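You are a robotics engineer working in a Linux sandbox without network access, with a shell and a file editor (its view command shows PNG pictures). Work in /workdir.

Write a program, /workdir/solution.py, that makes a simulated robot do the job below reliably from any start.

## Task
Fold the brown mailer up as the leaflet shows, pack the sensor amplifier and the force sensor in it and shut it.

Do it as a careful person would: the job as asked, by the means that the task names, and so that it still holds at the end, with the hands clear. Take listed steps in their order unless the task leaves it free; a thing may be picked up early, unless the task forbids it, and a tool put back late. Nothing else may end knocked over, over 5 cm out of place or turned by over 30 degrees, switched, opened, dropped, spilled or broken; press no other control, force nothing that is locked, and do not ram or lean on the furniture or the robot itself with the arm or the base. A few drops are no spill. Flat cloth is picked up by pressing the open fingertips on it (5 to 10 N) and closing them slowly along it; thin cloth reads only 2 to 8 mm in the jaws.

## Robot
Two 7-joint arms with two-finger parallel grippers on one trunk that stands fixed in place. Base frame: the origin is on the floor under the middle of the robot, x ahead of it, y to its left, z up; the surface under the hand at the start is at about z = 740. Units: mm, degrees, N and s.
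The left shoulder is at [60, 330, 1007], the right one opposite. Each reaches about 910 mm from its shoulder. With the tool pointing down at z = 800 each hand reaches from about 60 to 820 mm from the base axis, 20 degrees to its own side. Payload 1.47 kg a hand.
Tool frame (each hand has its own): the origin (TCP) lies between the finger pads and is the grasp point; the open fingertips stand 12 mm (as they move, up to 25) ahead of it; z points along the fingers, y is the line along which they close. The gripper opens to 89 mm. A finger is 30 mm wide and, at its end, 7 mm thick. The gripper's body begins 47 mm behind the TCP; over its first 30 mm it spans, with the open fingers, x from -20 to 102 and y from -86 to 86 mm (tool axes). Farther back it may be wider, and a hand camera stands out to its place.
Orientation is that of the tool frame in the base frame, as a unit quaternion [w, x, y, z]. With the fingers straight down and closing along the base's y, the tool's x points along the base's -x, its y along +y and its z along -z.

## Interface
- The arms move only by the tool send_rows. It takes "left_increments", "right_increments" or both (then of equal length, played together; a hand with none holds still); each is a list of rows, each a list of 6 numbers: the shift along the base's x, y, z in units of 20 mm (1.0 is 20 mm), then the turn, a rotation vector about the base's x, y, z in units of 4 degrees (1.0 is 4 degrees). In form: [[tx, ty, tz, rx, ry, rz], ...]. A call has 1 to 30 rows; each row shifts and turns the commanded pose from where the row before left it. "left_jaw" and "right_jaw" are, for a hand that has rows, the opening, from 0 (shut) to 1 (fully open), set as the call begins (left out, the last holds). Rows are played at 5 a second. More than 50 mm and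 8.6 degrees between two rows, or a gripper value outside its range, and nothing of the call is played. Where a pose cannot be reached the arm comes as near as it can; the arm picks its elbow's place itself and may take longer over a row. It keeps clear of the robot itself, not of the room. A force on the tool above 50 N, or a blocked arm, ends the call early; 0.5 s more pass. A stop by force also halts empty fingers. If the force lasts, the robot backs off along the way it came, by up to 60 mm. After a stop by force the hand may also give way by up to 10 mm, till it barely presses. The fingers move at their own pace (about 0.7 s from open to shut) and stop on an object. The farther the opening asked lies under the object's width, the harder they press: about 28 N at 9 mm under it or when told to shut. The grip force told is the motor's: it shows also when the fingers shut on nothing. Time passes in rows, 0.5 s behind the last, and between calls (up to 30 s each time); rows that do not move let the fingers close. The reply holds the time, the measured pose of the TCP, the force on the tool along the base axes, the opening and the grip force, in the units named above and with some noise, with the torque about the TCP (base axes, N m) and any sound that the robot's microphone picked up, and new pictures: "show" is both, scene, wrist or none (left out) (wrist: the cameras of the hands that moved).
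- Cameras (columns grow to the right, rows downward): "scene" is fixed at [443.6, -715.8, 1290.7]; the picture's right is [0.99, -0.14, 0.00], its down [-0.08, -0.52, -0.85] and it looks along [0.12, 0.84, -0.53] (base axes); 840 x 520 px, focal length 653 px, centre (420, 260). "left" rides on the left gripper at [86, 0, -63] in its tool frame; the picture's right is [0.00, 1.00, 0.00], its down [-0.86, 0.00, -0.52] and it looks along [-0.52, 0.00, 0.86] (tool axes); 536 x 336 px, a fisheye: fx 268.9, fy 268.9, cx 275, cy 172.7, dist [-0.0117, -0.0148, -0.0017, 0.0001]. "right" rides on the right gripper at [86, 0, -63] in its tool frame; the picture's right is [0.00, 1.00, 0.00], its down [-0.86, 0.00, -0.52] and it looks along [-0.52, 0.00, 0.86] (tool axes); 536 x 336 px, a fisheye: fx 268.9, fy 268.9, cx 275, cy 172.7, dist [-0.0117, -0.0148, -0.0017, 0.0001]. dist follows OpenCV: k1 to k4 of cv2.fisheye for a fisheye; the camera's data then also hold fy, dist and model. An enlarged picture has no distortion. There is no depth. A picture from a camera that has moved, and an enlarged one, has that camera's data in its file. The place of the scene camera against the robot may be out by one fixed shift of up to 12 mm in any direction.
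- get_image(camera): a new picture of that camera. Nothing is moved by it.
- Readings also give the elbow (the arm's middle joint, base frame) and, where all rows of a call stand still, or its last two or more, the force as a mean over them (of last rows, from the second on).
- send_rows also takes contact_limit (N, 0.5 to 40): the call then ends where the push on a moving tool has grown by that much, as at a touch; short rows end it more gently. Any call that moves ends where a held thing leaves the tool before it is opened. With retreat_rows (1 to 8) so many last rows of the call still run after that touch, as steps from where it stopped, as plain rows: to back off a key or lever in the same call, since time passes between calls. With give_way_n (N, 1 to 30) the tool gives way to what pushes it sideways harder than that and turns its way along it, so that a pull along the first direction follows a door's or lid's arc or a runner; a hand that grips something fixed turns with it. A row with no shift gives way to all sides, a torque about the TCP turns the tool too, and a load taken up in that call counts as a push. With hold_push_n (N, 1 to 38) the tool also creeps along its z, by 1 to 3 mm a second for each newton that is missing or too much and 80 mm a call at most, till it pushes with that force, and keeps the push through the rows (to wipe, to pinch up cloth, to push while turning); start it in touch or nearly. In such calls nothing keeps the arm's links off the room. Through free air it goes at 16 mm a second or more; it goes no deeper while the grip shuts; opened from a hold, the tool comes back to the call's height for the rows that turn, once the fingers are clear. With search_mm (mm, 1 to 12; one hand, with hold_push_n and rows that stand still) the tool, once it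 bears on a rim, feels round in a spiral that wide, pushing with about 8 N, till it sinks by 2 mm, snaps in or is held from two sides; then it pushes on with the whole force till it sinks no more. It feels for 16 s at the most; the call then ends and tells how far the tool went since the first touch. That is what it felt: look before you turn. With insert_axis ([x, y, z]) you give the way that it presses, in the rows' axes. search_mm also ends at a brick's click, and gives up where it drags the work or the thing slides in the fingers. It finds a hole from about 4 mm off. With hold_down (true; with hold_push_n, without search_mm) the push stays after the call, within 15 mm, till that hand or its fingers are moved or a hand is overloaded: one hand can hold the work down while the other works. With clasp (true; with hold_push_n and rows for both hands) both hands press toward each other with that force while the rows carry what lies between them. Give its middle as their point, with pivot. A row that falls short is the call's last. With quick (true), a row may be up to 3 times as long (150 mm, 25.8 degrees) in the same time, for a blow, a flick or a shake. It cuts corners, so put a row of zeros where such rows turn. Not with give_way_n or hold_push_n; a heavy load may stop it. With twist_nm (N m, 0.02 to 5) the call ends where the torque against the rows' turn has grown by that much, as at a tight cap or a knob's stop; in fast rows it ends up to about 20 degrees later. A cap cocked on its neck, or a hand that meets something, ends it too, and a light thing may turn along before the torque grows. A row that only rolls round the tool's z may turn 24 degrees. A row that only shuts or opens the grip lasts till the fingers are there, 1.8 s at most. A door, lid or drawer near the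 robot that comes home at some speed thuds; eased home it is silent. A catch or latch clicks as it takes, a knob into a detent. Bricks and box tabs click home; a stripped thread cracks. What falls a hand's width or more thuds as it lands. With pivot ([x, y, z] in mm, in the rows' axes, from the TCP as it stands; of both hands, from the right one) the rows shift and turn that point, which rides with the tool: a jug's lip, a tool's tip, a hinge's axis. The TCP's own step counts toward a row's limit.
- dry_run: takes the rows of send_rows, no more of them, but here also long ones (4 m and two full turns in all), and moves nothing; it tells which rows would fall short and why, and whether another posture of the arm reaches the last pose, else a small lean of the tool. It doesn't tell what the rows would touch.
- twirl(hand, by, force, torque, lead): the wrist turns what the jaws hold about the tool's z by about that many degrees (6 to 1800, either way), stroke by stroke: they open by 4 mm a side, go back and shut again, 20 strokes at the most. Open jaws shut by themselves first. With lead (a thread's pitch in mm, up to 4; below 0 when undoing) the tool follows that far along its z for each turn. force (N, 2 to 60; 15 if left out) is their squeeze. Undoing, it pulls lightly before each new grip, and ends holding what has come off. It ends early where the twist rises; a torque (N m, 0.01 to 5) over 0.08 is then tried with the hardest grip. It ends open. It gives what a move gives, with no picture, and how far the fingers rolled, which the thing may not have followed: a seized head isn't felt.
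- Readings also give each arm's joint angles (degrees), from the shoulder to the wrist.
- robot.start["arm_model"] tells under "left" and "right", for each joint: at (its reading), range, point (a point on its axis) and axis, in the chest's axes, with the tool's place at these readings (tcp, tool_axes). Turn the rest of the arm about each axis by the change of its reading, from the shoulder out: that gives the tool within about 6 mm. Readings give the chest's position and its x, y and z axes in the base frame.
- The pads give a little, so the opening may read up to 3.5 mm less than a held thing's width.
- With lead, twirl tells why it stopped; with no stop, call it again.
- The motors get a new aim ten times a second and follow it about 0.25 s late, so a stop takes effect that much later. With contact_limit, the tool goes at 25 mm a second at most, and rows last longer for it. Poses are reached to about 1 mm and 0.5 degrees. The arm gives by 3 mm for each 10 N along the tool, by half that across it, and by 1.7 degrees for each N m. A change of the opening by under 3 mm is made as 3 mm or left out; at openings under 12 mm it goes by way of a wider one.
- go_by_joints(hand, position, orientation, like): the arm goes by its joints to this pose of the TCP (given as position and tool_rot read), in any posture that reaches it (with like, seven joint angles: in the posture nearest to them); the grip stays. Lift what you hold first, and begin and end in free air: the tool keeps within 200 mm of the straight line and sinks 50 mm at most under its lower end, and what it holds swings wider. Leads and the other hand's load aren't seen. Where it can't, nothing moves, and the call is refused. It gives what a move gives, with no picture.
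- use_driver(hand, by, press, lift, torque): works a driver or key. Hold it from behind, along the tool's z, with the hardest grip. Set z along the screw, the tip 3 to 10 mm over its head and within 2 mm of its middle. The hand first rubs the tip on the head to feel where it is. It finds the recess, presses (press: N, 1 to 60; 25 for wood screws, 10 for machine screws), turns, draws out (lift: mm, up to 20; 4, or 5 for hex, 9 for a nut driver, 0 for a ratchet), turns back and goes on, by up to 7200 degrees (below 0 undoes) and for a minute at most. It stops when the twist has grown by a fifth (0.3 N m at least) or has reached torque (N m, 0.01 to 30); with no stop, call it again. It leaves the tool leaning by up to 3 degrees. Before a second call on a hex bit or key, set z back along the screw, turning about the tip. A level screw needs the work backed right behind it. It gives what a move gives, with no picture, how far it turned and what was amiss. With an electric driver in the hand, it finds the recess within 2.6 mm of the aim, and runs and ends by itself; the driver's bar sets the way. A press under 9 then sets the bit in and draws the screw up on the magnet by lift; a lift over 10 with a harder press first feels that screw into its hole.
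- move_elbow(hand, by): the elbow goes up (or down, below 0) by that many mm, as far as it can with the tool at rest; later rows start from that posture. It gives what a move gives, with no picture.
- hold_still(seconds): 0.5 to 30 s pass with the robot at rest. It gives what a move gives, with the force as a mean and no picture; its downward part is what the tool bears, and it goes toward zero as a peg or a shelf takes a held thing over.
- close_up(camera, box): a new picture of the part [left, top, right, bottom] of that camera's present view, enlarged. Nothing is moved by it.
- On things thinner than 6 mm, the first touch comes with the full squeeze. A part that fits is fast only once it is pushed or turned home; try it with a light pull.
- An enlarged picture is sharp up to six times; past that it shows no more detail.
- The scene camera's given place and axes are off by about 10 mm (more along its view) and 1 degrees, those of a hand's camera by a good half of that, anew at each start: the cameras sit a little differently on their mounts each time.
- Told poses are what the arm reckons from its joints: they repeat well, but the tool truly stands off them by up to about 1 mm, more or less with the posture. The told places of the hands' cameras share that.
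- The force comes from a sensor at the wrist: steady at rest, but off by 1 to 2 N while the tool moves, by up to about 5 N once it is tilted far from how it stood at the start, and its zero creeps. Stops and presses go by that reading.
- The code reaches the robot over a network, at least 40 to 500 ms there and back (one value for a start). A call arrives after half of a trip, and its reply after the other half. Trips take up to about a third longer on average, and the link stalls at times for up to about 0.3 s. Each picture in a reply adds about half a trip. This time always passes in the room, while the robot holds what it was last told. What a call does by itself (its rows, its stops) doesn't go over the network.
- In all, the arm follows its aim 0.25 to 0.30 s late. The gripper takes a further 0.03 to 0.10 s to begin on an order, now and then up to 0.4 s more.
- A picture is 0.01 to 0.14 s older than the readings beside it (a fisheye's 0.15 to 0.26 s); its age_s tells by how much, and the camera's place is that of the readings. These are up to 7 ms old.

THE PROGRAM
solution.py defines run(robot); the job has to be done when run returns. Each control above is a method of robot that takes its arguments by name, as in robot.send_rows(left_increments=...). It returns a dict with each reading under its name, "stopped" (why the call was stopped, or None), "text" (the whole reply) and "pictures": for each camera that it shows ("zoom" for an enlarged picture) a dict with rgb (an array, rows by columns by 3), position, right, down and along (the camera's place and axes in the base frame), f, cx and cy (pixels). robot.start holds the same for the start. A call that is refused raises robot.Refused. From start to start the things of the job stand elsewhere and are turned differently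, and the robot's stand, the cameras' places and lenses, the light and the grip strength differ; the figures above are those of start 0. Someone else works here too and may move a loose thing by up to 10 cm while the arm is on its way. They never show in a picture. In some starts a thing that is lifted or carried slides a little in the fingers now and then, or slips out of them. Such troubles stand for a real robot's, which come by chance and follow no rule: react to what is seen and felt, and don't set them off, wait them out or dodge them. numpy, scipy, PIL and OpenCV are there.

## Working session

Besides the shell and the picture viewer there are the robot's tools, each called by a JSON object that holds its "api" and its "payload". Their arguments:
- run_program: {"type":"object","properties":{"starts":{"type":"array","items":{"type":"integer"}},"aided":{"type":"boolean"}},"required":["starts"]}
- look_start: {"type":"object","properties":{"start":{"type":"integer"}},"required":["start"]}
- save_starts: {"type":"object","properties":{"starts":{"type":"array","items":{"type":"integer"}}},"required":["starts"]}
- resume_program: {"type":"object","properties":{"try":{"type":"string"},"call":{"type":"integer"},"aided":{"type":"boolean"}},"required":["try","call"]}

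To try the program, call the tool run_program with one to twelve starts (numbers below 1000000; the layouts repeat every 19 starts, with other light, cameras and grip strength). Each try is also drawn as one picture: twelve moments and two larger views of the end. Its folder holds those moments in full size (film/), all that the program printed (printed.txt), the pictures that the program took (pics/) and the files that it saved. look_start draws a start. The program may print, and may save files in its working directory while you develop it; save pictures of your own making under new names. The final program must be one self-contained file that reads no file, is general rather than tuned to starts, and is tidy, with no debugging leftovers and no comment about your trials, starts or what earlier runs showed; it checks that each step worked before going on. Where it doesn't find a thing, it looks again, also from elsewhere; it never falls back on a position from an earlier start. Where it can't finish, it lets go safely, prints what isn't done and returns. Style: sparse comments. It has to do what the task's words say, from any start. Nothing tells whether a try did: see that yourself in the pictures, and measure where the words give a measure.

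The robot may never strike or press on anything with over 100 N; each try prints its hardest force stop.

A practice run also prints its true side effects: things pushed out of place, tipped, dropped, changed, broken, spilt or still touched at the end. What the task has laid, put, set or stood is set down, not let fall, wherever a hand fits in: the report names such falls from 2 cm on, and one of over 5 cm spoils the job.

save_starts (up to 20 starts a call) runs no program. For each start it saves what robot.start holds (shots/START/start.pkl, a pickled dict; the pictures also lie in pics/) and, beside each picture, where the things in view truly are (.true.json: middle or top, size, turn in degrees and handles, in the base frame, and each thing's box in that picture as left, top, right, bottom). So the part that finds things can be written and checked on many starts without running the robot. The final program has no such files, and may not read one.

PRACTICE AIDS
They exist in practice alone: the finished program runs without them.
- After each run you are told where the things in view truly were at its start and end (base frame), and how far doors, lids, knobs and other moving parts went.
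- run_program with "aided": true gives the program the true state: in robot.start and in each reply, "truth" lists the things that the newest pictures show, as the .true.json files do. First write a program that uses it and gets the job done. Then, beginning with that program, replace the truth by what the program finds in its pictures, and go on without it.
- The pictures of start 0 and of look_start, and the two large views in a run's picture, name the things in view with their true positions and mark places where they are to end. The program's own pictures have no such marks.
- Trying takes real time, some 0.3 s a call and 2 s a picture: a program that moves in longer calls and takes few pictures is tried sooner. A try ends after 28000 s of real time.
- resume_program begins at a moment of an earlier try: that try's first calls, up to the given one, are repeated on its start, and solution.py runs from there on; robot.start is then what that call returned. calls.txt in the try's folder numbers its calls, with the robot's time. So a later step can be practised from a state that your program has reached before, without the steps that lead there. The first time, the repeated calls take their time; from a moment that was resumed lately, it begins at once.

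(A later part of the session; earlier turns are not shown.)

```bash
cd /workdir && sh fin.sh && grep -c DEV solution.py; md5sum solution.py; mkdir -p old/v073 && cp core.py see.py fold.py lid.py pack.py job.py solution.py old/v073/; cat lid.py pack.py
```

```text
1435 solution.py
0
692a8b410f3a2c0f81f6a3d0e0514b46  solution.py


LID, WING = 89.8, 72.4
HIGH_VIEW = {"target": (0, 20, 70), "lean": 52}
LOW_VIEW = {"target": (-10, 0, 55), "lean": 75, "distance": 290}


class Lid(Worker):
    def pose(self, hand, along, v, inside, rot, width=0.0, finger=0, lid=0):
        """A pose in the frame of the lid, which leans forward from upright by that angle."""
        axes = turn([0, -lid, 0])
        return self.box.pose(hand, [BACK, 0, CARD / 2 + 58] + axes @ [-inside, v, along], axes @ rot, width, finger)

    def pinch_lid(self, hand):
        """Makes sure that this hand holds the upright lid, reaching over its flat wing."""
        arms, rot = self.arms, attitude(90, 70, 90)

        def pinch():
            self.measure(list(SIDE), ("back", "lid"))
            self.travel({hand: self.pose(hand, 75, 140, 0, rot, 70)}, {hand: 70})
            arms.move({hand: self.pose(hand, 50, 62, 0, rot, 70)})
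            arms.move({hand: self.pose(hand, 50, 62, 0, rot)}, {hand: 0})
            arms.wait(0.5)
            if not self.has_card(hand):
                self.unpinch_lid(hand)

        if not self.has_card(hand):
            self.repeat(pinch, lambda: self.has_card(hand), "the lid could not be gripped")

    def unpinch_lid(self, hand):
        self.arms.grip(hand, 50)
        self.arms.back_off(hand, 85)

    def fold_wing(self, hand, along, angle=151):
        """Sweeps the wing round with one finger and squeezes it toward the lid between both."""
        arms, rot = self.arms, attitude(90, 65, 90)
        reach = tip_reach(rot, [0, -1, 0], 0)

        def pose(out, inside, width=50):
            return self.pose(hand, along, WING + out + reach, inside, rot, width, 1)

        self.travel({hand: pose(70, -40)}, {hand: 50}, 120)
        arms.move({hand: [pose(*p) for p in ((25, -35), (25, -14), (27, 7), (19, 24))]}, step=20)
        arms.move({hand: [pose(*p) for p in ((1, 34), (-16, 34), (-26, 30))]}, step=20)
        tight = 26 * np.tan(np.radians(180 - angle)) + 1.1
        arms.move({hand: pose(-26, tight, tight + 1)}, {hand: tight + 1})
        arms.wait(5)
        # A wing that snaps back loses part of its set, so it is let go slowly.
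        for inside in (20, 26, 32):
            arms.move({hand: pose(-26, inside, inside + 1)}, {hand: inside + 1}, step=4)
        arms.move({hand: pose(-24, 32)}, {hand: 50})
        arms.move({hand: pose(8, 32)}, step=4)
        arms.move({hand: pose(70, 32)})
        self.box.folds[hand + " wing"] = 88

    def fold_held_wing(self, hand):
        self.pinch_lid(OTHER[hand])
        self.fold_wing(hand, 54)

    def fold_free_wing(self, hand):
        """Folds a wing low down, while the other hand holds the far side wall."""
        arms, other, rot = self.arms, OTHER[hand], attitude(0, 35, 180)
        self.travel({other: self.box.pose(other, (-42, 78.2, 85), rot)}, {other: 26}, 120)
        arms.move({other: self.box.pose(other, (-12, 78.2, 42), rot)}, step=20)
        arms.grip(other, 0)
        if self.has_card(hand):
            self.unpinch_lid(hand)
        self.fold_wing(hand, 34)
        arms.grip(other, 26)
        arms.back_off(other, 60)

    def fold_tuck(self, hand, angle=128, v=30):
        arms, rot = self.arms, attitude(90, 15, 90)

        def pose(out, inside, width=50):
            return self.pose(hand, LID + out + 3, v, inside, rot, width, 1)

        self.pinch_lid(OTHER[hand])
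        arms.move({hand: [self.pose(hand, LID + 10, 140, 0, rot, 50, 1), self.pose(hand, LID + 28, 120, -35, rot, 50, 1)]}, {hand: 50})
        arms.move({hand: [pose(*p) for p in ((28, -35), (28, -14), (29, 7), (20, 25), (1, 33), (-16, 34), (-22, 33))]}, step=20)
        inside = 22 * np.tan(np.radians(180 - angle)) + 1.1
        arms.move({hand: pose(-22, inside, inside + 1)}, {hand: inside + 1})
        arms.wait(3)
        arms.move({hand: pose(-20, 35)}, {hand: 50})
        arms.move({hand: [pose(-5, 34), pose(40, 34), self.pose(hand, LID + 40, 140, 70, rot)]}, step=20)
        self.box.folds["tuck"] = angle - 58

    def close(self, hand, v=10):
        """Swings the lid down in the fork of the fingers, the front one bending the tuck in behind the front wall."""
        arms, box = self.arms, self.box
        folds = dict(box.folds)
        start = np.clip(folds["lid"], 0, 38)

        def fork(lid, askew=25, width=28, out=0):
            rot = turn([0, askew, 0]) @ attitude(90, 0, 90)
            return self.pose(hand, LID - 24.6 + out, v, -CARD / 2 - max(0, width - 38) / 2, rot, width, -1, lid)

        above, astride = fork(start, width=60, out=60), fork(start, width=60)
        wings_in = [fork(lid) for lid in np.linspace(start, 40, 6)]
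        tuck_in = [fork(50), fork(56), fork(62, 29), fork(67, 39)]
        down = [fork(lid, askew, 38) for lid, askew in ((71, 53), (75, 67), (79, 79), (85, 85), (90, 90))]
        self.travel({hand: above}, {hand: 60}, 200)
        arms.move({hand: astride}, step=15)
        arms.move({hand: fork(start, width=38)}, {hand: 38})
        arms.move({hand: wings_in}, {hand: 28}, step=10)
        # A wing that has landed on its wall holds the lid back, and the box slides along instead.
        box.folds.update({"lid": 35, "tuck": 120})
        self.locate(self.eyes.look([OTHER[hand]]), ("lid",))
        caught = box.folds["lid"] < 28
        gently = {"step": 10, "contact_limit": 10}
        if not caught and arms.move({hand: tuck_in}, **gently) and arms.move({hand: down[:3]}, {hand: 38}, **gently):
            DEV.show('tucked')
            arms.move({hand: down[3:]}, step=10)
            arms.press(hand, 6)
            DEV.show('closed')
            arms.let_up(hand)
            arms.move({hand: raised(arms.aim[hand], 30)})
            box.folds.update({"back": 91, "lid": 88, "tuck": 90})
            return
        arms.move({hand: wings_in[::-1]}, step=10)
        arms.move({hand: astride}, {hand: 60})
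        arms.move({hand: above}, step=15)
        box.folds = {**folds, "lid": 8 if caught else 25}
        for side in SIDE if caught else ():
            self.measure(list(SIDE), ("lid",), **HIGH_VIEW)
            self.fold_free_wing(side)

    def press_shut(self, hand):
        """Holds the lid down till its crease has set."""
        goal = self.box.touch(hand, (-28, 0, 60), UP, attitude(90))
        self.travel({hand: raised(goal, 20)}, {hand: 0}, 100)
        self.arms.move({hand: raised(goal, 6)}, step=8)
        self.arms.press(hand, 20, rows=8)
        self.arms.wait(10)
        DEV.show('pressed')
        self.arms.let_up(hand)
        self.box.folds["lid"] = 90


PACKING_LEAN, GRIP_HEIGHT, CARRY_HEIGHT = 16, 12, 42


class Item:
    """A thing to pack. Its spot is x, y and the direction across which it is gripped."""

    def __init__(self, name, detect, width, radius, room):
        self.name, self.detect, self.width, self.radius, self.room = name, detect, width, radius, room
        self.round = width == 2 * radius
        self.spot, self.seat = None, 0.0

    def see(self, views, around=(590, -20), extent=(300, 480), height=0.0, cell=1.5):
        """The spot on which the pictures agree best, if any."""
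        points = grid(np.subtract(around[:2], extent), np.add(around[:2], extent), cell, height)
        found = np.array([one for view in views for one in self.detect(view, points, cell)]).reshape(-1, 4)
        near = np.linalg.norm(found[:, None, 1:3] - found[:, 1:3], axis=2) < 25
        support = near @ found[:, 0] + 0.01 * found[:, 0]
        return found[support.argmax(), 1:] if support.max(initial=0) > 0.45 else None

    def grasp(self, spot, height, lean=PACKING_LEAN):
        rot = about_z(spot[2]) @ attitude(0, lean, 180)
        return np.array([spot[0], spot[1], TABLE + height]) - (tip_ahead(self.width) - 4) * rot[:, 2], rot


class Packer(Worker):
    def route(self, hand, goal, height, jaws=None):
        """Goes there at this height of the TCP, and around the lid if that is up."""
        start, side, legs = self.arms.aim[hand], SIDE[hand], []
        if "back" not in self.box.folds or np.linalg.norm(goal[0][:2] - start[0][:2]) < 40:
            return self.travel({hand: goal}, jaws, height)
        for position, rot in (start, goal):
            u, v, z = self.box.from_base(position)
            z = max(z, height)
            spots = [(u, v, z), (u, side * max(250, side * v), z)]
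            if abs(v) < 130 and u < BACK:
                spots[1:] = (-18, v, z), (-18, 135 * side, z), (-18, 150 * side, height), (-18, 250 * side, height)
            legs.append([(self.box.to_base(spot), rot) for spot in spots])
        return self.arms.move({hand: legs[0] + legs[1][::-1] + [goal]}, jaws)

    def stand_by(self, hand):
        """Takes the idle hand out of the way, to where it sees the mailer once that stands."""
        aside = np.array([430, WORK[1] + 330 * SIDE[hand], TABLE + 170]), attitude(0)
        self.route(hand, self.box.view(hand, (-15, 50, 20)) if "back" in self.box.folds else aside, 130, {hand: 0})

    def search(self, item):
        self.arms.move({hand: (np.r_[position[:2], max(position[2], TABLE + 240)], rot) for hand, (position, rot) in self.arms.aim.items()})
        views = []
        for look in TABLE_LOOKS + SPARE_LOOKS:
            views += self.eyes.look_at_table(*look)
            item.spot = item.see(views)
            DEV.item(item)
            if item.spot is not None:
                return
        raise Unfinished("the %s is nowhere to be seen" % item.name)

    def plan_grasp(self, item):
        """The hand, the spot with the direction of that hand's grip, and the lean at which it reaches."""
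        hand = LEFT if item.spot[1] > WORK[1] else RIGHT
        side, (x, y, direction) = SIDE[hand], item.spot
        if item.round:
            direction = np.clip(np.degrees(np.arctan2(y - 330 * side, x - 60)), -20, 20)
        spot = np.array([x, y, side * ((side * direction + 30) % 180 - 30)])
        leans = PACKING_LEAN, 0, 28, -15, 38, -30
        return hand, spot, leans[int(np.argmax([min(10, spare_reach(hand, item.grasp(spot, 85, lean))) for lean in leans]))]

    def holds(self, hand, item):
        return abs(self.arms.width(hand) - item.width + 1) < 5

    def seat(self, hand, item, spot, height):
        """How far the hand's camera sees the held item off the spot, along the width of the fingers."""
        seen = item.see(self.eyes.look([hand]), spot, (70, 70), height - GRIP_HEIGHT, 0.8)
        DEV.held(item, seen, spot)
        return item.seat if seen is None else (seen[:2] - spot[:2]) @ about_z(spot[2])[:2, 0]

    def pick(self, item):
        """Takes the item and lifts it; gives the hand and its lean."""
        arms = self.arms
        for _ in range(8):
            hand, spot, lean = self.plan_grasp(item)
            self.stand_by(OTHER[hand])
            self.route(hand, item.grasp(spot, 85, lean), 110, {hand: item.width + 30})
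            item.spot = item.see(self.eyes.look([hand]), spot, (150, 150), cell=0.8)
            DEV.item(item)
            if item.spot is None:
                self.search(item)
                continue
            same_hand, now, _ = self.plan_grasp(item)
            if same_hand != hand or np.abs(now - spot).max() > 12:
                continue
            arms.move({hand: item.grasp(now, 32, lean)}, step=25)
            if arms.move({hand: item.grasp(now, GRIP_HEIGHT, lean)}, step=5, contact_limit=6):
                arms.grip(hand, 0)
                if self.holds(hand, item):
                    item.seat = np.clip(self.seat(hand, item, now, GRIP_HEIGHT), -6, 6)
                    arms.move({hand: item.grasp(now, CARRY_HEIGHT, lean)}, step=15)
                if self.holds(hand, item):
                    return hand, lean
            arms.grip(hand, FULL)
            arms.move({hand: item.grasp(now, 85, lean)})
        raise Unfinished("the %s could not be picked up" % item.name)

    def set_down(self, item, hand, lean, goal, floor, height, opening):
        """Carries the held item over the goal and lowers it there; tells whether it is out of the hand."""
        arms, aim = self.arms, np.array(goal, float)
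        self.route(hand, item.grasp(goal, height, lean), CARRY_HEIGHT + 20)
        if self.holds(hand, item):
            aim[:2] -= (self.seat(hand, item, goal, height) - item.seat) * about_z(goal[2])[:2, 0]
            arms.move({hand: item.grasp(aim, height, lean)})
            arms.move({hand: item.grasp(aim, floor + GRIP_HEIGHT - 5, lean)}, step=5, contact_limit=4)
            DEV.show('set', [hand])
        if self.holds(hand, item) and arms.pose(hand)[0][2] > item.grasp(aim, floor + GRIP_HEIGHT + 12, lean)[0][2]:
            arms.move({hand: item.grasp(aim, height, lean)}, step=20)
            return False
        arms.grip(hand, item.width + opening)
        arms.move({hand: (np.r_[arms.aim[hand][0][:2], TABLE + 110], arms.aim[hand][1])}, step=20)
        item.spot = np.array(goal, float)
        return True

    def park(self, item, table, allowed, unwanted):
        """Moves the item to the nearest bare place that is allowed, and if possible not unwanted."""
        own = np.linalg.norm(table.points[..., :2] - item.spot[:2], axis=2)
        bare = table.CELL * ndimage.distance_transform_edt(table.bare | (own < item.radius + 8))
        fits = allowed & (bare > item.radius + 10)
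        cost = own + table.points[..., 0] + 1000 * unwanted - 3 * np.minimum(bare, item.radius + 30)
        spots = [np.r_[point[:2], 0] for point in table.points[fits][np.argsort(cost[fits])]]
        hand, _, lean = self.plan_grasp(item)
        spot = next((spot for spot in spots if min(spare_reach(hand, item.grasp(spot, 85, angle)) for angle in (lean, PACKING_LEAN)) > 20), None)
        if spot is None:
            raise Unfinished("there is no room for the %s" % item.name)
        DEV.say('park', item.name, item.spot, spot)
        if not self.set_down(item, *self.pick(item), spot, 0, CARRY_HEIGHT, 20):
            raise Unfinished("the %s could not be set aside" % item.name)

    def pack(self, item, side):
        box = self.box

        def put_in():
            hand, lean = self.pick(item)
            for _ in range(2 if lean == PACKING_LEAN else 0):
                self.measure([OTHER[hand]], ("lid",), target=(-15, 50, 20))
                if self.set_down(item, hand, lean, np.r_[box.to_base((3, 28.5 * side, 0))[:2], box.place[2]], CARD, 88, 5):
                    break
            else:
                # Where the side flap lay, the table is bare and within easy reach.
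                self.set_down(item, hand, lean, np.r_[box.to_base((0, 190 * SIDE[hand], 0))[:2], 0], 0, CARRY_HEIGHT, 20)
            self.stand_by(hand)

        def packed():
            item.spot = item.see(self.measure(list(SIDE), ("lid",), target=(-20, 0, 0), lean=35), box.place, (90, 110), CARD, 0.8)
            DEV.say('packed?', item.name, item.spot is not None and np.r_[box.from_base([*item.spot[:2], 0])[:2], item.spot[2]])
            if item.spot is not None and np.all(np.abs(box.from_base([*item.spot[:2], 0])[:2]) < (25, 56)):
                return True
            self.search(item)
            return False
        self.repeat(put_in, packed, "the %s would not go in" % item.name, 5)
python3.13: No module named pyflakes
```

{"api": "run_program", "payload": {"starts": [110,111,112,113,114,115,116,117,118,119,120,121]}}

```text
start 110: the program ran to its end; ended at 951 s after 470 calls; force stops 0; side effects: none; picture: runs/073_start110/film.png
truly, at the start (base frame, mm): brown mailer middle [475.0, 71.0, 741.0], turned -112.0 degrees; sensor amplifier middle [699.0, 256.0, 748.0], turned -108.0 degrees; brown mailer inside top [479.0, 70.0, 742.0], turned -112.0 degrees; force sensor middle [594.0, -208.0, 749.0], turned -155.0 degrees; brown mailer right inner wall middle [412.0, -89.0, 741.0], turned to -0.0 degrees (shut 90.0, open 0.0); brown mailer right wall top middle [423.0, -60.0, 741.0], turned to -0.0 degrees (shut 90.0, open 0.0); brown mailer right outer wall middle [435.0, -31.0, 741.0], turned to -0.0 degrees (shut 90.0, open 0.0); brown mailer right back ear middle [507.0, -47.0, 741.0], turned to 0.0 degrees (shut 90.0, open 0.0); brown mailer right lid wing middle [579.0, -71.0, 741.0], turned to 0.0 degrees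 (shut 90.0, open 0.0); brown mailer right front ear middle [371.0, 7.0, 741.0], turned to -0.0 degrees (shut 90.0, open 0.0); brown mailer left front ear middle [443.0, 189.0, 741.0], turned to -0.0 degrees (shut 90.0, open 0.0); brown mailer back wall middle [545.0, 43.0, 741.0], turned to -0.0 degrees (shut 90.0, open 0.0); brown mailer left outer wall middle [515.0, 173.0, 741.0], turned to -0.0 degrees (shut 90.0, open 0.0); brown mailer front wall middle [406.0, 98.0, 741.0], turned to 0.0 degrees (shut 90.0, open 0.0); brown mailer left wall top middle [527.0, 202.0, 741.0], turned to -0.0 degrees (shut 90.0, open 0.0); brown mailer left inner wall middle [538.0, 231.0, 741.0], turned to -0.0 degrees (shut 90.0, open 0.0)
truly, at the end (base frame, mm): brown mailer inside top [466.0, -56.0, 742.0], turned -91.0 degrees; brown mailer right wall top middle [460.0, -135.0, 799.0], turned to 94.7 degrees (shut 90.0, open 0.0); brown mailer right lid wing middle [461.0, -129.0, 775.0], turned to 90.1 degrees (shut 90.0, open 0.0); brown mailer right outer wall middle [460.0, -137.0, 770.0], turned to 89.6 degrees (shut 90.0, open 0.0); brown mailer right inner wall middle [461.0, -132.0, 770.0], turned to 84.5 degrees (shut 90.0, open 0.0); brown mailer lid middle [462.0, -56.0, 797.0], turned to 91.5 degrees (shut 90.0, open 0.0); brown mailer front wall middle [415.0, -55.0, 769.0], turned to 89.2 degrees (shut 90.0, open 0.0); brown mailer tuck flap middle [417.0, -55.0, 769.0], turned to 88.1 degrees (shut 90.0, open 0.0); brown mailer left wall top middle [463.0, 23.0, 799.0], turned to 91.6 degrees (shut 90.0, open 0.0); brown mailer back wall middle [507.0, -57.0, 770.0], turned to 91.2 degrees (shut 90.0, open 0.0); brown mailer left outer wall middle [463.0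, 25.0, 770.0], turned to 89.5 degrees (shut 90.0, open 0.0); brown mailer left lid wing middle [464.0, 17.0, 775.0], turned to 89.0 degrees (shut 90.0, open 0.0); drive cover middle [598.0, -579.0, 749.0], turned -115.0 degrees
truly, parts that move: brown mailer right inner wall turns from 90 (shut) to 0 (open) degrees: -0 at the start, -0 to 108.1 on the way, 84.5 at the end; brown mailer right wall top turns from 90 (shut) to 0 (open) degrees: -0 at the start, -0 to 96.4 on the way, 94.7 at the end; brown mailer right outer wall turns from 90 (shut) to 0 (open) degrees: -0 at the start, -3.1 to 90.4 on the way, 89.6 at the end; brown mailer right back ear turns from 90 (shut) to 0 (open) degrees: 0 at the start, 0 to 145 on the way, 89.4 at the end; brown mailer right lid wing turns from 90 (shut) to 0 (open) degrees: 0 at the start, -0.6 to 153.9 on the way, 90.1 at the end; brown mailer right front ear turns from 90 (shut) to 0 (open) degrees: -0 at the start, -4.8 to 143.2 on the way, 89.4 at the end; brown mailer left front ear turns from 90 (shut) to 0 (open) degrees: -0 at the start, -4.9 to 145.3 on the way, 89.4 at the end; brown mailer back wall turns from 90 (shut) to 0 (open) degrees: -0 at the start, -0 to 91.3 on the way, 91.2 at the end
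The mailer is folded, packed and shut.

start 111: the program ran to its end; ended at 829 s after 477 calls; force stops 0; side effects: none; picture: runs/073_start111/film.png
truly, at the start (base frame, mm): brown mailer middle [488.0, -111.0, 741.0], turned -111.0 degrees; sensor amplifier middle [635.0, 189.0, 748.0], turned -123.0 degrees; brown mailer inside top [492.0, -112.0, 742.0], turned -111.0 degrees; force sensor middle [664.0, -219.0, 751.0], turned -12.0 degrees; holder base middle [578.0, 550.0, 806.0], turned -90.0 degrees; brown mailer right outer wall middle [448.0, -213.0, 741.0], turned to 0.0 degrees (shut 90.0, open 0.0); brown mailer right wall top middle [437.0, -242.0, 741.0], turned to -0.0 degrees (shut 90.0, open 0.0); brown mailer right front ear middle [384.0, -176.0, 741.0], turned to 0.0 degrees (shut 90.0, open 0.0); brown mailer right inner wall middle [426.0, -271.0, 741.0], turned to -0.0 degrees (shut 90.0, open 0.0); brown mailer right back ear middle [521.0, -229.0, 741.0], turned to 0.0 degrees (shut 90.0, open 0.0); brown mailer front wall middle [419.0, -84.0, 741.0], turned to -0.0 degrees (shut 90.0, open 0.0); brown mailer back wall middle [558.0, -138.0, 741.0], turned to -0.0 degrees (shut 90.0, open 0.0); red bridge middle [528.0, 380.0, 745.0], turned -75.0 degrees; brown mailer right lid wing middle [593.0, -253.0, 741.0], turned to 0.0 degrees (shut 90.0, open 0.0); end cap middle [623.0, 405.0, 747.0], turned -90.0 degrees; brown mailer lid middle [627.0, -165.0, 741.0], turned to -0.0 degrees (shut 90.0, open 0.0)
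truly, at the end (base frame, mm): brown mailer inside top [463.0, -54.0, 742.0], turned -90.0 degrees; brown mailer right wall top middle [459.0, -132.0, 799.0], turned to 86.6 degrees (shut 90.0, open 0.0); brown mailer right lid wing middle [459.0, -126.0, 775.0], turned to 89.0 degrees (shut 90.0, open 0.0); brown mailer right outer wall middle [459.0, -135.0, 770.0], turned to 89.5 degrees (shut 90.0, open 0.0); brown mailer right inner wall middle [459.0, -129.0, 771.0], turned to 92.6 degrees (shut 90.0, open 0.0); red bridge middle [528.0, 380.0, 745.0], turned -75.0 degrees; brown mailer lid middle [459.0, -54.0, 797.0], turned to 91.5 degrees (shut 90.0, open 0.0); brown mailer left wall top middle [458.0, 25.0, 799.0], turned to 94.1 degrees (shut 90.0, open 0.0); brown mailer front wall middle [412.0, -54.0, 769.0], turned to 89.2 degrees (shut 90.0, open 0.0); brown mailer tuck flap middle [414.0, -54.0, 769.0], turned to 88.1 degrees (shut 90.0, open 0.0); end cap middle [623.0, 350.0, 747.0], turned -90.0 degrees; brown mailer back wall middle [504.0, -53.0, 770.0], turned to 91.2 degrees (shut 90.0, open 0.0); brown mailer left outer wall middle [458.0, 27.0, 770.0], turned to 89.6 degrees (shut 90.0, open 0.0); brown mailer left lid wing middle [459.0, 19.0, 775.0], turned to 89.0 degrees (shut 90.0, open 0.0); drive cover middle [598.0, -579.0, 749.0], turned -115.0 degrees
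truly, parts that move: brown mailer right outer wall turns from 90 (shut) to 0 (open) degrees: 0 at the start, -3 to 90.3 on the way, 89.5 at the end; brown mailer right wall top turns from 90 (shut) to 0 (open) degrees: -0 at the start, -0 to 87.8 on the way, 86.6 at the end; brown mailer right front ear turns from 90 (shut) to 0 (open) degrees: 0 at the start, -4.1 to 143.5 on the way, 89.4 at the end; brown mailer right inner wall turns from 90 (shut) to 0 (open) degrees: -0 at the start, -0 to 105.8 on the way, 92.6 at the end; brown mailer right back ear turns from 90 (shut) to 0 (open) degrees: 0 at the start, 0 to 145.6 on the way, 89.4 at the end; brown mailer front wall turns from 90 (shut) to 0 (open) degrees: -0 at the start, -32.3 to 141.3 on the way, 89.2 at the end; brown mailer back wall turns from 90 (shut) to 0 (open) degrees: -0 at the start, -0.3 to 91.3 on the way, 91.2 at the end; brown mailer right lid wing turns from 90 (shut) to 0 (open) degrees: 0 at the start, -0.1 to 151.3 on the way, 89 at the end
The mailer is folded, packed and shut.

start 112: the program ran to its end; ended at 913 s after 463 calls; force stops 0; side effects: none; picture: runs/073_start112/film.png
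truly, at the start (base frame, mm): brown mailer middle [517.0, 63.0, 741.0], turned -96.0 degrees; sensor amplifier middle [739.0, 337.0, 748.0], turned -39.0 degrees; brown mailer inside top [521.0, 62.0, 742.0], turned -96.0 degrees; force sensor middle [666.0, -117.0, 749.0], turned 62.0 degrees; lobed disc middle [593.0, -594.0, 745.0], turned -70.0 degrees; brass cam middle [582.0, -677.0, 751.0], turned -118.0 degrees; holder base middle [628.0, 650.0, 806.0], turned -90.0 degrees; red bridge middle [578.0, 480.0, 745.0], turned -75.0 degrees; drive cover middle [648.0, -480.0, 749.0], turned -115.0 degrees; output flange middle [683.0, -600.0, 767.0], turned -90.0 degrees; cam bearing middle [653.0, -675.0, 745.0], turned -90.0 degrees
truly, at the end (base frame, mm): brown mailer inside top [470.0, -58.0, 742.0], turned -92.0 degrees; brown mailer right wall top middle [464.0, -137.0, 799.0], turned to 94.6 degrees (shut 90.0, open 0.0); brown mailer right lid wing middle [465.0, -131.0, 775.0], turned to 89.0 degrees (shut 90.0, open 0.0); brown mailer right outer wall middle [464.0, -139.0, 770.0], turned to 89.6 degrees (shut 90.0, open 0.0); brown mailer right inner wall middle [464.0, -134.0, 770.0], turned to 84.6 degrees (shut 90.0, open 0.0); brown mailer lid middle [466.0, -58.0, 797.0], turned to 91.5 degrees (shut 90.0, open 0.0); brown mailer front wall middle [420.0, -57.0, 769.0], turned to 89.2 degrees (shut 90.0, open 0.0); brown mailer tuck flap middle [422.0, -57.0, 769.0], turned to 88.1 degrees (shut 90.0, open 0.0); brown mailer back wall middle [512.0, -59.0, 770.0], turned to 91.2 degrees (shut 90.0, open 0.0); brown mailer left wall top middle [469.0, 21.0, 799.0], turned to 93.7 degrees (shut 90.0, open 0.0); brown mailer left outer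 wall middle [469.0, 23.0, 770.0], turned to 89.5 degrees (shut 90.0, open 0.0); brown mailer left lid wing middle [469.0, 15.0, 775.0], turned to 89.0 degrees (shut 90.0, open 0.0); brown mailer left inner wall middle [469.0, 18.0, 770.0], turned to 85.6 degrees (shut 90.0, open 0.0); red bridge middle [578.0, 480.0, 745.0], turned -75.0 degrees; drive cover middle [648.0, -480.0, 749.0], turned -115.0 degrees; end cap middle [673.0, 450.0, 747.0], turned -90.0 degrees
truly, parts that move: brown mailer right inner wall turns from 90 (shut) to 0 (open) degrees: -0 at the start, -0 to 109 on the way, 84.6 at the end; brown mailer right wall top turns from 90 (shut) to 0 (open) degrees: -0 at the start, -0 to 96.3 on the way, 94.6 at the end; brown mailer right outer wall turns from 90 (shut) to 0 (open) degrees: -0 at the start, -3 to 90.4 on the way, 89.6 at the end; brown mailer right front ear turns from 90 (shut) to 0 (open) degrees: -0 at the start, -4.3 to 142 on the way, 89.4 at the end; brown mailer right back ear turns from 90 (shut) to 0 (open) degrees: 0 at the start, 0 to 142.6 on the way, 89.4 at the end; brown mailer right lid wing turns from 90 (shut) to 0 (open) degrees: 0 at the start, -0.9 to 152.4 on the way, 89 at the end; brown mailer front wall turns from 90 (shut) to 0 (open) degrees: 0 at the start, -33.6 to 141.4 on the way, 89.2 at the end; brown mailer back wall turns from 90 (shut) to 0 (open) degrees: -0 at the start, -0 to 91.3 on the way, 91.2 at the end
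The mailer is folded, packed and shut.

start 113: the program ran to its end; ended at 859 s after 433 calls; force stops 0; side effects: none; picture: runs/073_start113/film.png
truly, at the start (base frame, mm): brown mailer middle [481.0, -159.0, 741.0], turned -55.0 degrees; sensor amplifier middle [522.0, 115.0, 748.0], turned 167.0 degrees; brown mailer inside top [485.0, -157.0, 742.0], turned -55.0 degrees; force sensor middle [650.0, -327.0, 749.0], turned 60.0 degrees; brown mailer left back ear middle [486.0, -37.0, 741.0], turned to 0.0 degrees (shut 90.0, open 0.0); brown mailer left lid wing middle [551.0, 3.0, 741.0], turned to 0.0 degrees (shut 90.0, open 0.0); brown mailer left inner wall middle [384.0, -18.0, 741.0], turned to -0.0 degrees (shut 90.0, open 0.0); brown mailer left wall top middle [401.0, -43.0, 741.0], turned to -0.0 degrees (shut 90.0, open 0.0); brown mailer left outer wall middle [419.0, -69.0, 741.0], turned to -0.0 degrees (shut 90.0, open 0.0); brown mailer back wall middle [543.0, -117.0, 741.0], turned to -0.0 degrees (shut 90.0, open 0.0); brown mailer lid middle [604.0, -75.0, 741.0], turned to -0.0 degrees (shut 90.0, open 0.0); brown mailer left front ear middle [365.0, -120.0, 741.0], turned to -0.0 degrees (shut 90.0, open 0.0); end cap middle [573.0, 250.0, 747.0], turned -90.0 degrees; brown mailer tuck flap middle [662.0, -34.0, 741.0], turned to -0.0 degrees (shut 90.0, open 0.0); red bridge middle [478.0, 280.0, 745.0], turned -75.0 degrees; brown mailer front wall middle [420.0, -202.0, 741.0], turned to 0.0 degrees (shut 90.0, open 0.0)
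truly, at the end (base frame, mm): brown mailer inside top [473.0, -113.0, 742.0], turned -91.0 degrees; brown mailer right wall top middle [468.0, -192.0, 799.0], turned to 87.0 degrees (shut 90.0, open 0.0); brown mailer right lid wing middle [468.0, -186.0, 775.0], turned to 89.0 degrees (shut 90.0, open 0.0); brown mailer right outer wall middle [468.0, -194.0, 770.0], turned to 89.5 degrees (shut 90.0, open 0.0); brown mailer right inner wall middle [468.0, -189.0, 771.0], turned to 92.3 degrees (shut 90.0, open 0.0); red bridge middle [478.0, 280.0, 745.0], turned -75.0 degrees; brown mailer lid middle [469.0, -113.0, 797.0], turned to 91.5 degrees (shut 90.0, open 0.0); brown mailer front wall middle [422.0, -113.0, 769.0], turned to 89.2 degrees (shut 90.0, open 0.0); brown mailer tuck flap middle [424.0, -113.0, 769.0], turned to 88.1 degrees (shut 90.0, open 0.0); end cap middle [573.0, 250.0, 747.0], turned -90.0 degrees; end cap middle [573.0, 305.0, 747.0], turned -90.0 degrees; brown mailer back wall middle [514.0, -114.0, 770.0], turned to 91.2 degrees (shut 90.0, open 0.0); brown mailer left wall top middle [469.0, -34.0, 799.0], turned to 92.1 degrees (shut 90.0, open 0.0); brown mailer left lid wing middle [470.0, -40.0, 775.0], turned to 89.0 degrees (shut 90.0, open 0.0); brown mailer left inner wall middle [469.0, -37.0, 770.0], turned to 87.2 degrees (shut 90.0, open 0.0); brown mailer left front ear middle [443.0, -34.0, 768.0], turned to 89.4 degrees (shut 90.0, open 0.0)
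truly, parts that move: brown mailer left back ear turns from 90 (shut) to 0 (open) degrees: 0 at the start, -1.8 to 143.2 on the way, 89.4 at the end; brown mailer left lid wing turns from 90 (shut) to 0 (open) degrees: 0 at the start, -0.2 to 150.8 on the way, 89 at the end; brown mailer left inner wall turns from 90 (shut) to 0 (open) degrees: -0 at the start, -0 to 106.6 on the way, 87.2 at the end; brown mailer left wall top turns from 90 (shut) to 0 (open) degrees: -0 at the start, -0 to 101.7 on the way, 92.1 at the end; brown mailer left outer wall turns from 90 (shut) to 0 (open) degrees: -0 at the start, -2.5 to 90.3 on the way, 89.5 at the end; brown mailer back wall turns from 90 (shut) to 0 (open) degrees: -0 at the start, -0 to 91.3 on the way, 91.2 at the end; brown mailer lid turns from 90 (shut) to 0 (open) degrees: -0 at the start, -1.2 to 91.5 on the way, 91.5 at the end; brown mailer left front ear turns from 90 (shut) to 0 (open) degrees: -0 at the start, -4.6 to 142.3 on the way, 89.4 at the end
The mailer is folded, packed and shut.

start 114: the program ran to its end; ended at 1075 s after 583 calls; force stops 0; side effects: none; picture: runs/073_start114/film.png
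truly, at the start (base frame, mm): brown mailer middle [522.0, -78.0, 741.0], turned -71.0 degrees; sensor amplifier middle [643.0, 229.0, 748.0], turned -108.0 degrees; brown mailer inside top [526.0, -76.0, 742.0], turned -71.0 degrees; force sensor middle [613.0, -271.0, 750.0], turned 84.0 degrees; brown mailer right front ear middle [486.0, -194.0, 741.0], turned to -0.0 degrees (shut 90.0, open 0.0); brown mailer front wall middle [452.0, -102.0, 741.0], turned to -0.0 degrees (shut 90.0, open 0.0); brown mailer right outer wall middle [559.0, -181.0, 741.0], turned to -0.0 degrees (shut 90.0, open 0.0); brown mailer right wall top middle [569.0, -211.0, 741.0], turned to -0.0 degrees (shut 90.0, open 0.0); brown mailer right inner wall middle [579.0, -240.0, 741.0], turned to -0.0 degrees (shut 90.0, open 0.0); brown mailer left inner wall middle [465.0, 85.0, 741.0], turned to -0.0 degrees (shut 90.0, open 0.0); brown mailer left front ear middle [421.0, -9.0, 741.0], turned to -0.0 degrees (shut 90.0, open 0.0); brown mailer left wall top middle [476.0, 56.0, 741.0], turned to -0.0 degrees (shut 90.0, open 0.0); brown mailer right back ear middle [624.0, -146.0, 741.0], turned to 0.0 degrees (shut 90.0, open 0.0); brown mailer left outer wall middle [486.0, 26.0, 741.0], turned to -0.0 degrees (shut 90.0, open 0.0); brown mailer back wall middle [593.0, -53.0, 741.0], turned to 0.0 degrees (shut 90.0, open 0.0); brown mailer left back ear middle [559.0, 39.0, 741.0], turned to 0.0 degrees (shut 90.0, open 0.0)
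truly, at the end (base frame, mm): brown mailer middle [431.0, -85.0, 741.0], turned -92.0 degrees; sensor amplifier middle [432.0, 336.0, 748.0], turned 180.0 degrees; brown mailer inside top [435.0, -85.0, 742.0], turned -92.0 degrees; force sensor middle [639.0, -289.0, 749.0], turned 79.0 degrees; brown mailer right lid wing middle [483.0, -181.0, 844.0], turned to 1.4 degrees (shut 90.0, open 0.0); brown mailer right wall top middle [426.0, -202.0, 789.0], turned to 38.2 degrees (shut 90.0, open 0.0); brown mailer right inner wall middle [427.0, -175.0, 799.0], turned to 73.3 degrees (shut 90.0, open 0.0); brown mailer right outer wall middle [427.0, -184.0, 764.0], turned to 51.4 degrees (shut 90.0, open 0.0); brown mailer right back ear middle [457.0, -167.0, 770.0], turned to 81.7 degrees (shut 90.0, open 0.0); brown mailer right front ear middle [399.0, -164.0, 770.0], turned to 83.1 degrees (shut 90.0, open 0.0); brown mailer tuck flap middle [495.0, -87.0, 914.0], turned to 0.3 degrees (shut 90.0, open 0.0); brown mailer lid middle [488.0, -87.0, 843.0], turned to 0.6 degrees (shut 90.0, open 0.0); brown mailer back wall middle [480.0, -87.0, 770.0], turned to 83.6 degrees (shut 90.0, open 0.0); brown mailer front wall middle [382.0, -83.0, 769.0], turned to 84.9 degrees (shut 90.0, open 0.0); brown mailer left lid wing middle [492.0, 7.0, 844.0], turned to 0.0 degrees (shut 90.0, open 0.0); brown mailer left inner wall middle [438.0, 87.0, 743.0], turned to 0.2 degrees (shut 90.0, open 0.0)
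truly, parts that move: brown mailer right front ear turns from 90 (shut) to 0 (open) degrees: -0 at the start, -4.9 to 146.4 on the way, 83.1 at the end; brown mailer front wall turns from 90 (shut) to 0 (open) degrees: -0 at the start, -33.7 to 142.1 on the way, 84.9 at the end; brown mailer right outer wall turns from 90 (shut) to 0 (open) degrees: -0 at the start, -2.9 to 90.4 on the way, 51.4 at the end; brown mailer right wall top turns from 90 (shut) to 0 (open) degrees: -0 at the start, -0.1 to 70.8 on the way, 38.2 at the end; brown mailer right inner wall turns from 90 (shut) to 0 (open) degrees: -0 at the start, -0 to 122.2 on the way, 73.3 at the end; brown mailer left inner wall turns from 90 (shut) to 0 (open) degrees: -0 at the start, -0 to 0.4 on the way, 0.2 at the end; brown mailer left front ear turns from 90 (shut) to 0 (open) degrees: -0 at the start, -5 to 147.2 on the way, 83.2 at the end; brown mailer left wall top turns from 90 (shut) to 0 (open) degrees: -0 at the start, -0 to 2.1 on the way, 0.6 at the end
Stopped because the right wall's tab would not click in. Not done: rolling the side walls over; packing the amplifier and the force sensor; folding the lid's wings and tuck; shutting the lid; taking the hands clear.

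start 115: the program ran to its end; ended at 767 s after 394 calls; force stops 0; side effects: none; picture: runs/073_start115/film.png
truly, at the start (base frame, mm): brown mailer middle [486.0, -100.0, 741.0], turned -88.0 degrees; sensor amplifier middle [630.0, 66.0, 748.0], turned -7.0 degrees; brown mailer inside top [490.0, -100.0, 742.0], turned -88.0 degrees; force sensor middle [676.0, -336.0, 749.0], turned 129.0 degrees; brown mailer left inner wall middle [481.0, 71.0, 741.0], turned to -0.0 degrees (shut 90.0, open 0.0); brown mailer left wall top middle [482.0, 41.0, 741.0], turned to -0.0 degrees (shut 90.0, open 0.0); brown mailer left outer wall middle [483.0, 10.0, 741.0], turned to -0.0 degrees (shut 90.0, open 0.0); brown mailer left front ear middle [410.0, -4.0, 741.0], turned to -0.0 degrees (shut 90.0, open 0.0); brown mailer left back ear middle [556.0, 0.0, 741.0], turned to 0.0 degrees (shut 90.0, open 0.0); brown mailer right front ear middle [416.0, -201.0, 741.0], turned to -0.0 degrees (shut 90.0, open 0.0); red bridge middle [478.0, 280.0, 745.0], turned -75.0 degrees; end cap middle [573.0, 250.0, 747.0], turned -90.0 degrees; brown mailer right inner wall middle [491.0, -272.0, 741.0], turned to -0.0 degrees (shut 90.0, open 0.0); brown mailer right wall top middle [490.0, -242.0, 741.0], turned to -0.0 degrees (shut 90.0, open 0.0); brown mailer right outer wall middle [489.0, -210.0, 741.0], turned to -0.0 degrees (shut 90.0, open 0.0); brown mailer front wall middle [411.0, -103.0, 741.0], turned to 0.0 degrees (shut 90.0, open 0.0)
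truly, at the end (base frame, mm): brown mailer inside top [467.0, -117.0, 742.0], turned -90.0 degrees; brown mailer right wall top middle [462.0, -195.0, 799.0], turned to 94.6 degrees (shut 90.0, open 0.0); brown mailer right lid wing middle [463.0, -190.0, 775.0], turned to 89.0 degrees (shut 90.0, open 0.0); brown mailer right outer wall middle [462.0, -198.0, 770.0], turned to 89.6 degrees (shut 90.0, open 0.0); brown mailer right inner wall middle [462.0, -193.0, 770.0], turned to 84.6 degrees (shut 90.0, open 0.0); brown mailer lid middle [463.0, -117.0, 797.0], turned to 91.5 degrees (shut 90.0, open 0.0); red bridge middle [478.0, 280.0, 745.0], turned -75.0 degrees; brown mailer front wall middle [416.0, -117.0, 769.0], turned to 89.2 degrees (shut 90.0, open 0.0); brown mailer tuck flap middle [418.0, -117.0, 769.0], turned to 88.1 degrees (shut 90.0, open 0.0); brown mailer back wall middle [508.0, -117.0, 770.0], turned to 91.2 degrees (shut 90.0, open 0.0); end cap middle [573.0, 250.0, 747.0], turned -90.0 degrees; brown mailer left wall top middle [463.0, -38.0, 799.0], turned to 91.8 degrees (shut 90.0, open 0.0); brown mailer left lid wing middle [463.0, -44.0, 775.0], turned to 89.0 degrees (shut 90.0, open 0.0); brown mailer left inner wall middle [463.0, -41.0, 771.0], turned to 87.5 degrees (shut 90.0, open 0.0); brown mailer left front ear middle [436.0, -38.0, 768.0], turned to 89.4 degrees (shut 90.0, open 0.0); brown mailer left outer wall middle [463.0, -36.0, 770.0], turned to 89.5 degrees (shut 90.0, open 0.0)
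truly, parts that move: brown mailer left inner wall turns from 90 (shut) to 0 (open) degrees: -0 at the start, -0 to 105.9 on the way, 87.5 at the end; brown mailer left wall top turns from 90 (shut) to 0 (open) degrees: -0 at the start, -0 to 103.4 on the way, 91.8 at the end; brown mailer left outer wall turns from 90 (shut) to 0 (open) degrees: -0 at the start, -2.5 to 90.4 on the way, 89.5 at the end; brown mailer left front ear turns from 90 (shut) to 0 (open) degrees: -0 at the start, -4.5 to 145 on the way, 89.4 at the end; brown mailer left back ear turns from 90 (shut) to 0 (open) degrees: 0 at the start, -1.3 to 145.4 on the way, 89.4 at the end; brown mailer right front ear turns from 90 (shut) to 0 (open) degrees: -0 at the start, -4.3 to 144.9 on the way, 89.4 at the end; brown mailer right inner wall turns from 90 (shut) to 0 (open) degrees: -0 at the start, -0 to 109.1 on the way, 84.6 at the end; brown mailer right wall top turns from 90 (shut) to 0 (open) degrees: -0 at the start, -0 to 96.4 on the way, 94.6 at the end
The mailer is folded, packed and shut.

start 116: the program ran to its end; ended at 884 s after 444 calls; force stops 0; side effects: none; picture: runs/073_start116/film.png
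truly, at the start (base frame, mm): brown mailer middle [588.0, -48.0, 741.0], turned -128.0 degrees; sensor amplifier middle [712.0, 263.0, 748.0], turned 139.0 degrees; brown mailer inside top [592.0, -51.0, 742.0], turned -128.0 degrees; force sensor middle [705.0, -188.0, 751.0], turned 71.0 degrees; brown mailer right inner wall middle [482.0, -183.0, 741.0], turned to -0.0 degrees (shut 90.0, open 0.0); brown mailer right wall top middle [501.0, -159.0, 741.0], turned to -0.0 degrees (shut 90.0, open 0.0); brown mailer right outer wall middle [520.0, -135.0, 741.0], turned to 0.0 degrees (shut 90.0, open 0.0); brown mailer right front ear middle [470.0, -80.0, 741.0], turned to -0.0 degrees (shut 90.0, open 0.0); brown mailer right back ear middle [585.0, -171.0, 741.0], turned to 0.0 degrees (shut 90.0, open 0.0); brown mailer right lid wing middle [648.0, -214.0, 741.0], turned to 0.0 degrees (shut 90.0, open 0.0); brown mailer front wall middle [530.0, -2.0, 741.0], turned to -0.0 degrees (shut 90.0, open 0.0); brown mailer back wall middle [647.0, -95.0, 741.0], turned to -0.0 degrees (shut 90.0, open 0.0); holder base middle [678.0, 600.0, 806.0], turned -90.0 degrees; brown mailer lid middle [705.0, -140.0, 741.0], turned to -0.0 degrees (shut 90.0, open 0.0); brown mailer left front ear middle [592.0, 74.0, 741.0], turned to -0.0 degrees (shut 90.0, open 0.0); red bridge middle [628.0, 430.0, 745.0], turned -75.0 degrees
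truly, at the end (base frame, mm): brown mailer inside top [511.0, -55.0, 742.0], turned -92.0 degrees; brown mailer right wall top middle [504.0, -133.0, 799.0], turned to 94.8 degrees (shut 90.0, open 0.0); brown mailer right lid wing middle [505.0, -127.0, 775.0], turned to 89.0 degrees (shut 90.0, open 0.0); brown mailer right outer wall middle [504.0, -136.0, 770.0], turned to 89.6 degrees (shut 90.0, open 0.0); brown mailer right inner wall middle [504.0, -130.0, 770.0], turned to 84.4 degrees (shut 90.0, open 0.0); brown mailer lid middle [507.0, -55.0, 797.0], turned to 91.5 degrees (shut 90.0, open 0.0); brown mailer front wall middle [461.0, -53.0, 769.0], turned to 89.2 degrees (shut 90.0, open 0.0); brown mailer tuck flap middle [463.0, -53.0, 769.0], turned to 88.1 degrees (shut 90.0, open 0.0); brown mailer left wall top middle [511.0, 24.0, 799.0], turned to 89.8 degrees (shut 90.0, open 0.0); brown mailer back wall middle [553.0, -56.0, 770.0], turned to 91.2 degrees (shut 90.0, open 0.0); brown mailer left outer wall middle [511.0, 26.0, 770.0], turned to 89.5 degrees (shut 90.0, open 0.0); brown mailer left lid wing middle [511.0, 18.0, 775.0], turned to 89.0 degrees (shut 90.0, open 0.0); red bridge middle [628.0, 430.0, 745.0], turned -75.0 degrees; end cap middle [723.0, 400.0, 747.0], turned -90.0 degrees; end cap middle [723.0, 455.0, 747.0], turned -90.0 degrees; drive cover middle [698.0, -529.0, 749.0], turned -115.0 degrees
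truly, parts that move: brown mailer right inner wall turns from 90 (shut) to 0 (open) degrees: -0 at the start, -0 to 106.1 on the way, 84.4 at the end; brown mailer right wall top turns from 90 (shut) to 0 (open) degrees: -0 at the start, -0 to 96.3 on the way, 94.8 at the end; brown mailer right outer wall turns from 90 (shut) to 0 (open) degrees: 0 at the start, -3.1 to 90.4 on the way, 89.6 at the end; brown mailer right front ear turns from 90 (shut) to 0 (open) degrees: -0 at the start, -5 to 139.5 on the way, 89.4 at the end; brown mailer right back ear turns from 90 (shut) to 0 (open) degrees: 0 at the start, 0 to 145.4 on the way, 89.4 at the end; brown mailer right lid wing turns from 90 (shut) to 0 (open) degrees: 0 at the start, -0.6 to 152.8 on the way, 89 at the end; brown mailer front wall turns from 90 (shut) to 0 (open) degrees: -0 at the start, -35 to 142.2 on the way, 89.2 at the end; brown mailer back wall turns from 90 (shut) to 0 (open) degrees: -0 at the start, -0.3 to 91.3 on the way, 91.2 at the end
The mailer is folded, packed and shut.

start 117: the program ran to its end; ended at 788 s after 359 calls; force stops 0; side effects: none; picture: runs/073_start117/film.png
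truly, at the start (base frame, mm): brown mailer middle [510.0, 39.0, 741.0], turned -129.0 degrees; sensor amplifier middle [723.0, 140.0, 748.0], turned -111.0 degrees; brown mailer inside top [513.0, 37.0, 742.0], turned -129.0 degrees; force sensor middle [726.0, -203.0, 749.0], turned -150.0 degrees; lobed disc middle [543.0, -694.0, 745.0], turned -70.0 degrees; brown mailer left front ear middle [514.0, 161.0, 741.0], turned to -0.0 degrees (shut 90.0, open 0.0); brass cam middle [532.0, -777.0, 751.0], turned -118.0 degrees; brown mailer front wall middle [452.0, 86.0, 741.0], turned to 0.0 degrees (shut 90.0, open 0.0); output flange middle [633.0, -700.0, 767.0], turned -90.0 degrees; drive cover middle [598.0, -580.0, 749.0], turned -115.0 degrees; cam bearing middle [603.0, -775.0, 745.0], turned -90.0 degrees; brown mailer left outer wall middle [579.0, 125.0, 741.0], turned to -0.0 degrees (shut 90.0, open 0.0); brown mailer left wall top middle [598.0, 149.0, 741.0], turned to -0.0 degrees (shut 90.0, open 0.0); red bridge middle [528.0, 380.0, 745.0], turned -75.0 degrees; brown mailer right front ear middle [392.0, 8.0, 741.0], turned to -0.0 degrees (shut 90.0, open 0.0); brown mailer left inner wall middle [617.0, 173.0, 741.0], turned to -0.0 degrees (shut 90.0, open 0.0)
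truly, at the end (base frame, mm): brown mailer inside top [471.0, -51.0, 742.0], turned -90.0 degrees; brown mailer right wall top middle [467.0, -130.0, 799.0], turned to 86.9 degrees (shut 90.0, open 0.0); brown mailer right lid wing middle [467.0, -124.0, 775.0], turned to 89.0 degrees (shut 90.0, open 0.0); brown mailer right outer wall middle [467.0, -132.0, 770.0], turned to 89.5 degrees (shut 90.0, open 0.0); brown mailer right inner wall middle [467.0, -127.0, 771.0], turned to 92.4 degrees (shut 90.0, open 0.0); brown mailer lid middle [467.0, -51.0, 797.0], turned to 91.5 degrees (shut 90.0, open 0.0); brown mailer left wall top middle [467.0, 27.0, 799.0], turned to 93.8 degrees (shut 90.0, open 0.0); brown mailer front wall middle [420.0, -51.0, 769.0], turned to 89.2 degrees (shut 90.0, open 0.0); brown mailer tuck flap middle [422.0, -51.0, 769.0], turned to 88.1 degrees (shut 90.0, open 0.0); brown mailer back wall middle [512.0, -51.0, 770.0], turned to 91.2 degrees (shut 90.0, open 0.0); brown mailer left outer wall middle [467.0, 30.0, 770.0], turned to 89.5 degrees (shut 90.0, open 0.0); brown mailer left lid wing middle [467.0, 22.0, 775.0], turned to 89.0 degrees (shut 90.0, open 0.0); holder base middle [578.0, 550.0, 806.0], turned -90.0 degrees; drive cover middle [598.0, -580.0, 749.0], turned -115.0 degrees
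truly, parts that move: brown mailer left front ear turns from 90 (shut) to 0 (open) degrees: -0 at the start, -5.2 to 143.5 on the way, 89.4 at the end; brown mailer front wall turns from 90 (shut) to 0 (open) degrees: 0 at the start, -33.1 to 142.1 on the way, 89.2 at the end; brown mailer left outer wall turns from 90 (shut) to 0 (open) degrees: -0 at the start, -3 to 90.4 on the way, 89.5 at the end; brown mailer left wall top turns from 90 (shut) to 0 (open) degrees: -0 at the start, -0 to 100.8 on the way, 93.8 at the end; brown mailer right front ear turns from 90 (shut) to 0 (open) degrees: -0 at the start, -5.1 to 143.8 on the way, 89.4 at the end; brown mailer left inner wall turns from 90 (shut) to 0 (open) degrees: -0 at the start, -0 to 108.2 on the way, 85.5 at the end; brown mailer right inner wall turns from 90 (shut) to 0 (open) degrees: -0 at the start, -0 to 106.6 on the way, 92.4 at the end; brown mailer right lid wing turns from 90 (shut) to 0 (open) degrees: 0 at the start, -0.2 to 148.2 on the way, 89 at the end
The mailer is folded, packed and shut.

start 118: the program ran to its end; ended at 867 s after 479 calls; force stops 0; side effects: none; picture: runs/073_start118/film.png
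truly, at the start (base frame, mm): brown mailer middle [490.0, -86.0, 741.0], turned -130.0 degrees; sensor amplifier middle [556.0, 241.0, 748.0], turned 156.0 degrees; brown mailer inside top [493.0, -88.0, 742.0], turned -130.0 degrees; force sensor middle [544.0, -281.0, 751.0], turned 60.0 degrees; brown mailer left front ear middle [496.0, 37.0, 741.0], turned to -0.0 degrees (shut 90.0, open 0.0); brown mailer right inner wall middle [380.0, -218.0, 741.0], turned to -0.0 degrees (shut 90.0, open 0.0); brown mailer right wall top middle [400.0, -195.0, 741.0], turned to -0.0 degrees (shut 90.0, open 0.0); brown mailer right outer wall middle [420.0, -170.0, 741.0], turned to -0.0 degrees (shut 90.0, open 0.0); brown mailer right back ear middle [483.0, -208.0, 741.0], turned to 0.0 degrees (shut 90.0, open 0.0); brown mailer front wall middle [432.0, -38.0, 741.0], turned to 0.0 degrees (shut 90.0, open 0.0); brown mailer left wall top middle [580.0, 23.0, 741.0], turned to -0.0 degrees (shut 90.0, open 0.0); brown mailer left inner wall middle [599.0, 47.0, 741.0], turned to -0.0 degrees (shut 90.0, open 0.0); brown mailer right front ear middle [371.0, -115.0, 741.0], turned to 0.0 degrees (shut 90.0, open 0.0); brown mailer left outer wall middle [560.0, -1.0, 741.0], turned to -0.0 degrees (shut 90.0, open 0.0); brown mailer right lid wing middle [545.0, -253.0, 741.0], turned to -0.0 degrees (shut 90.0, open 0.0); brown mailer back wall middle [548.0, -134.0, 741.0], turned to 0.0 degrees (shut 90.0, open 0.0)
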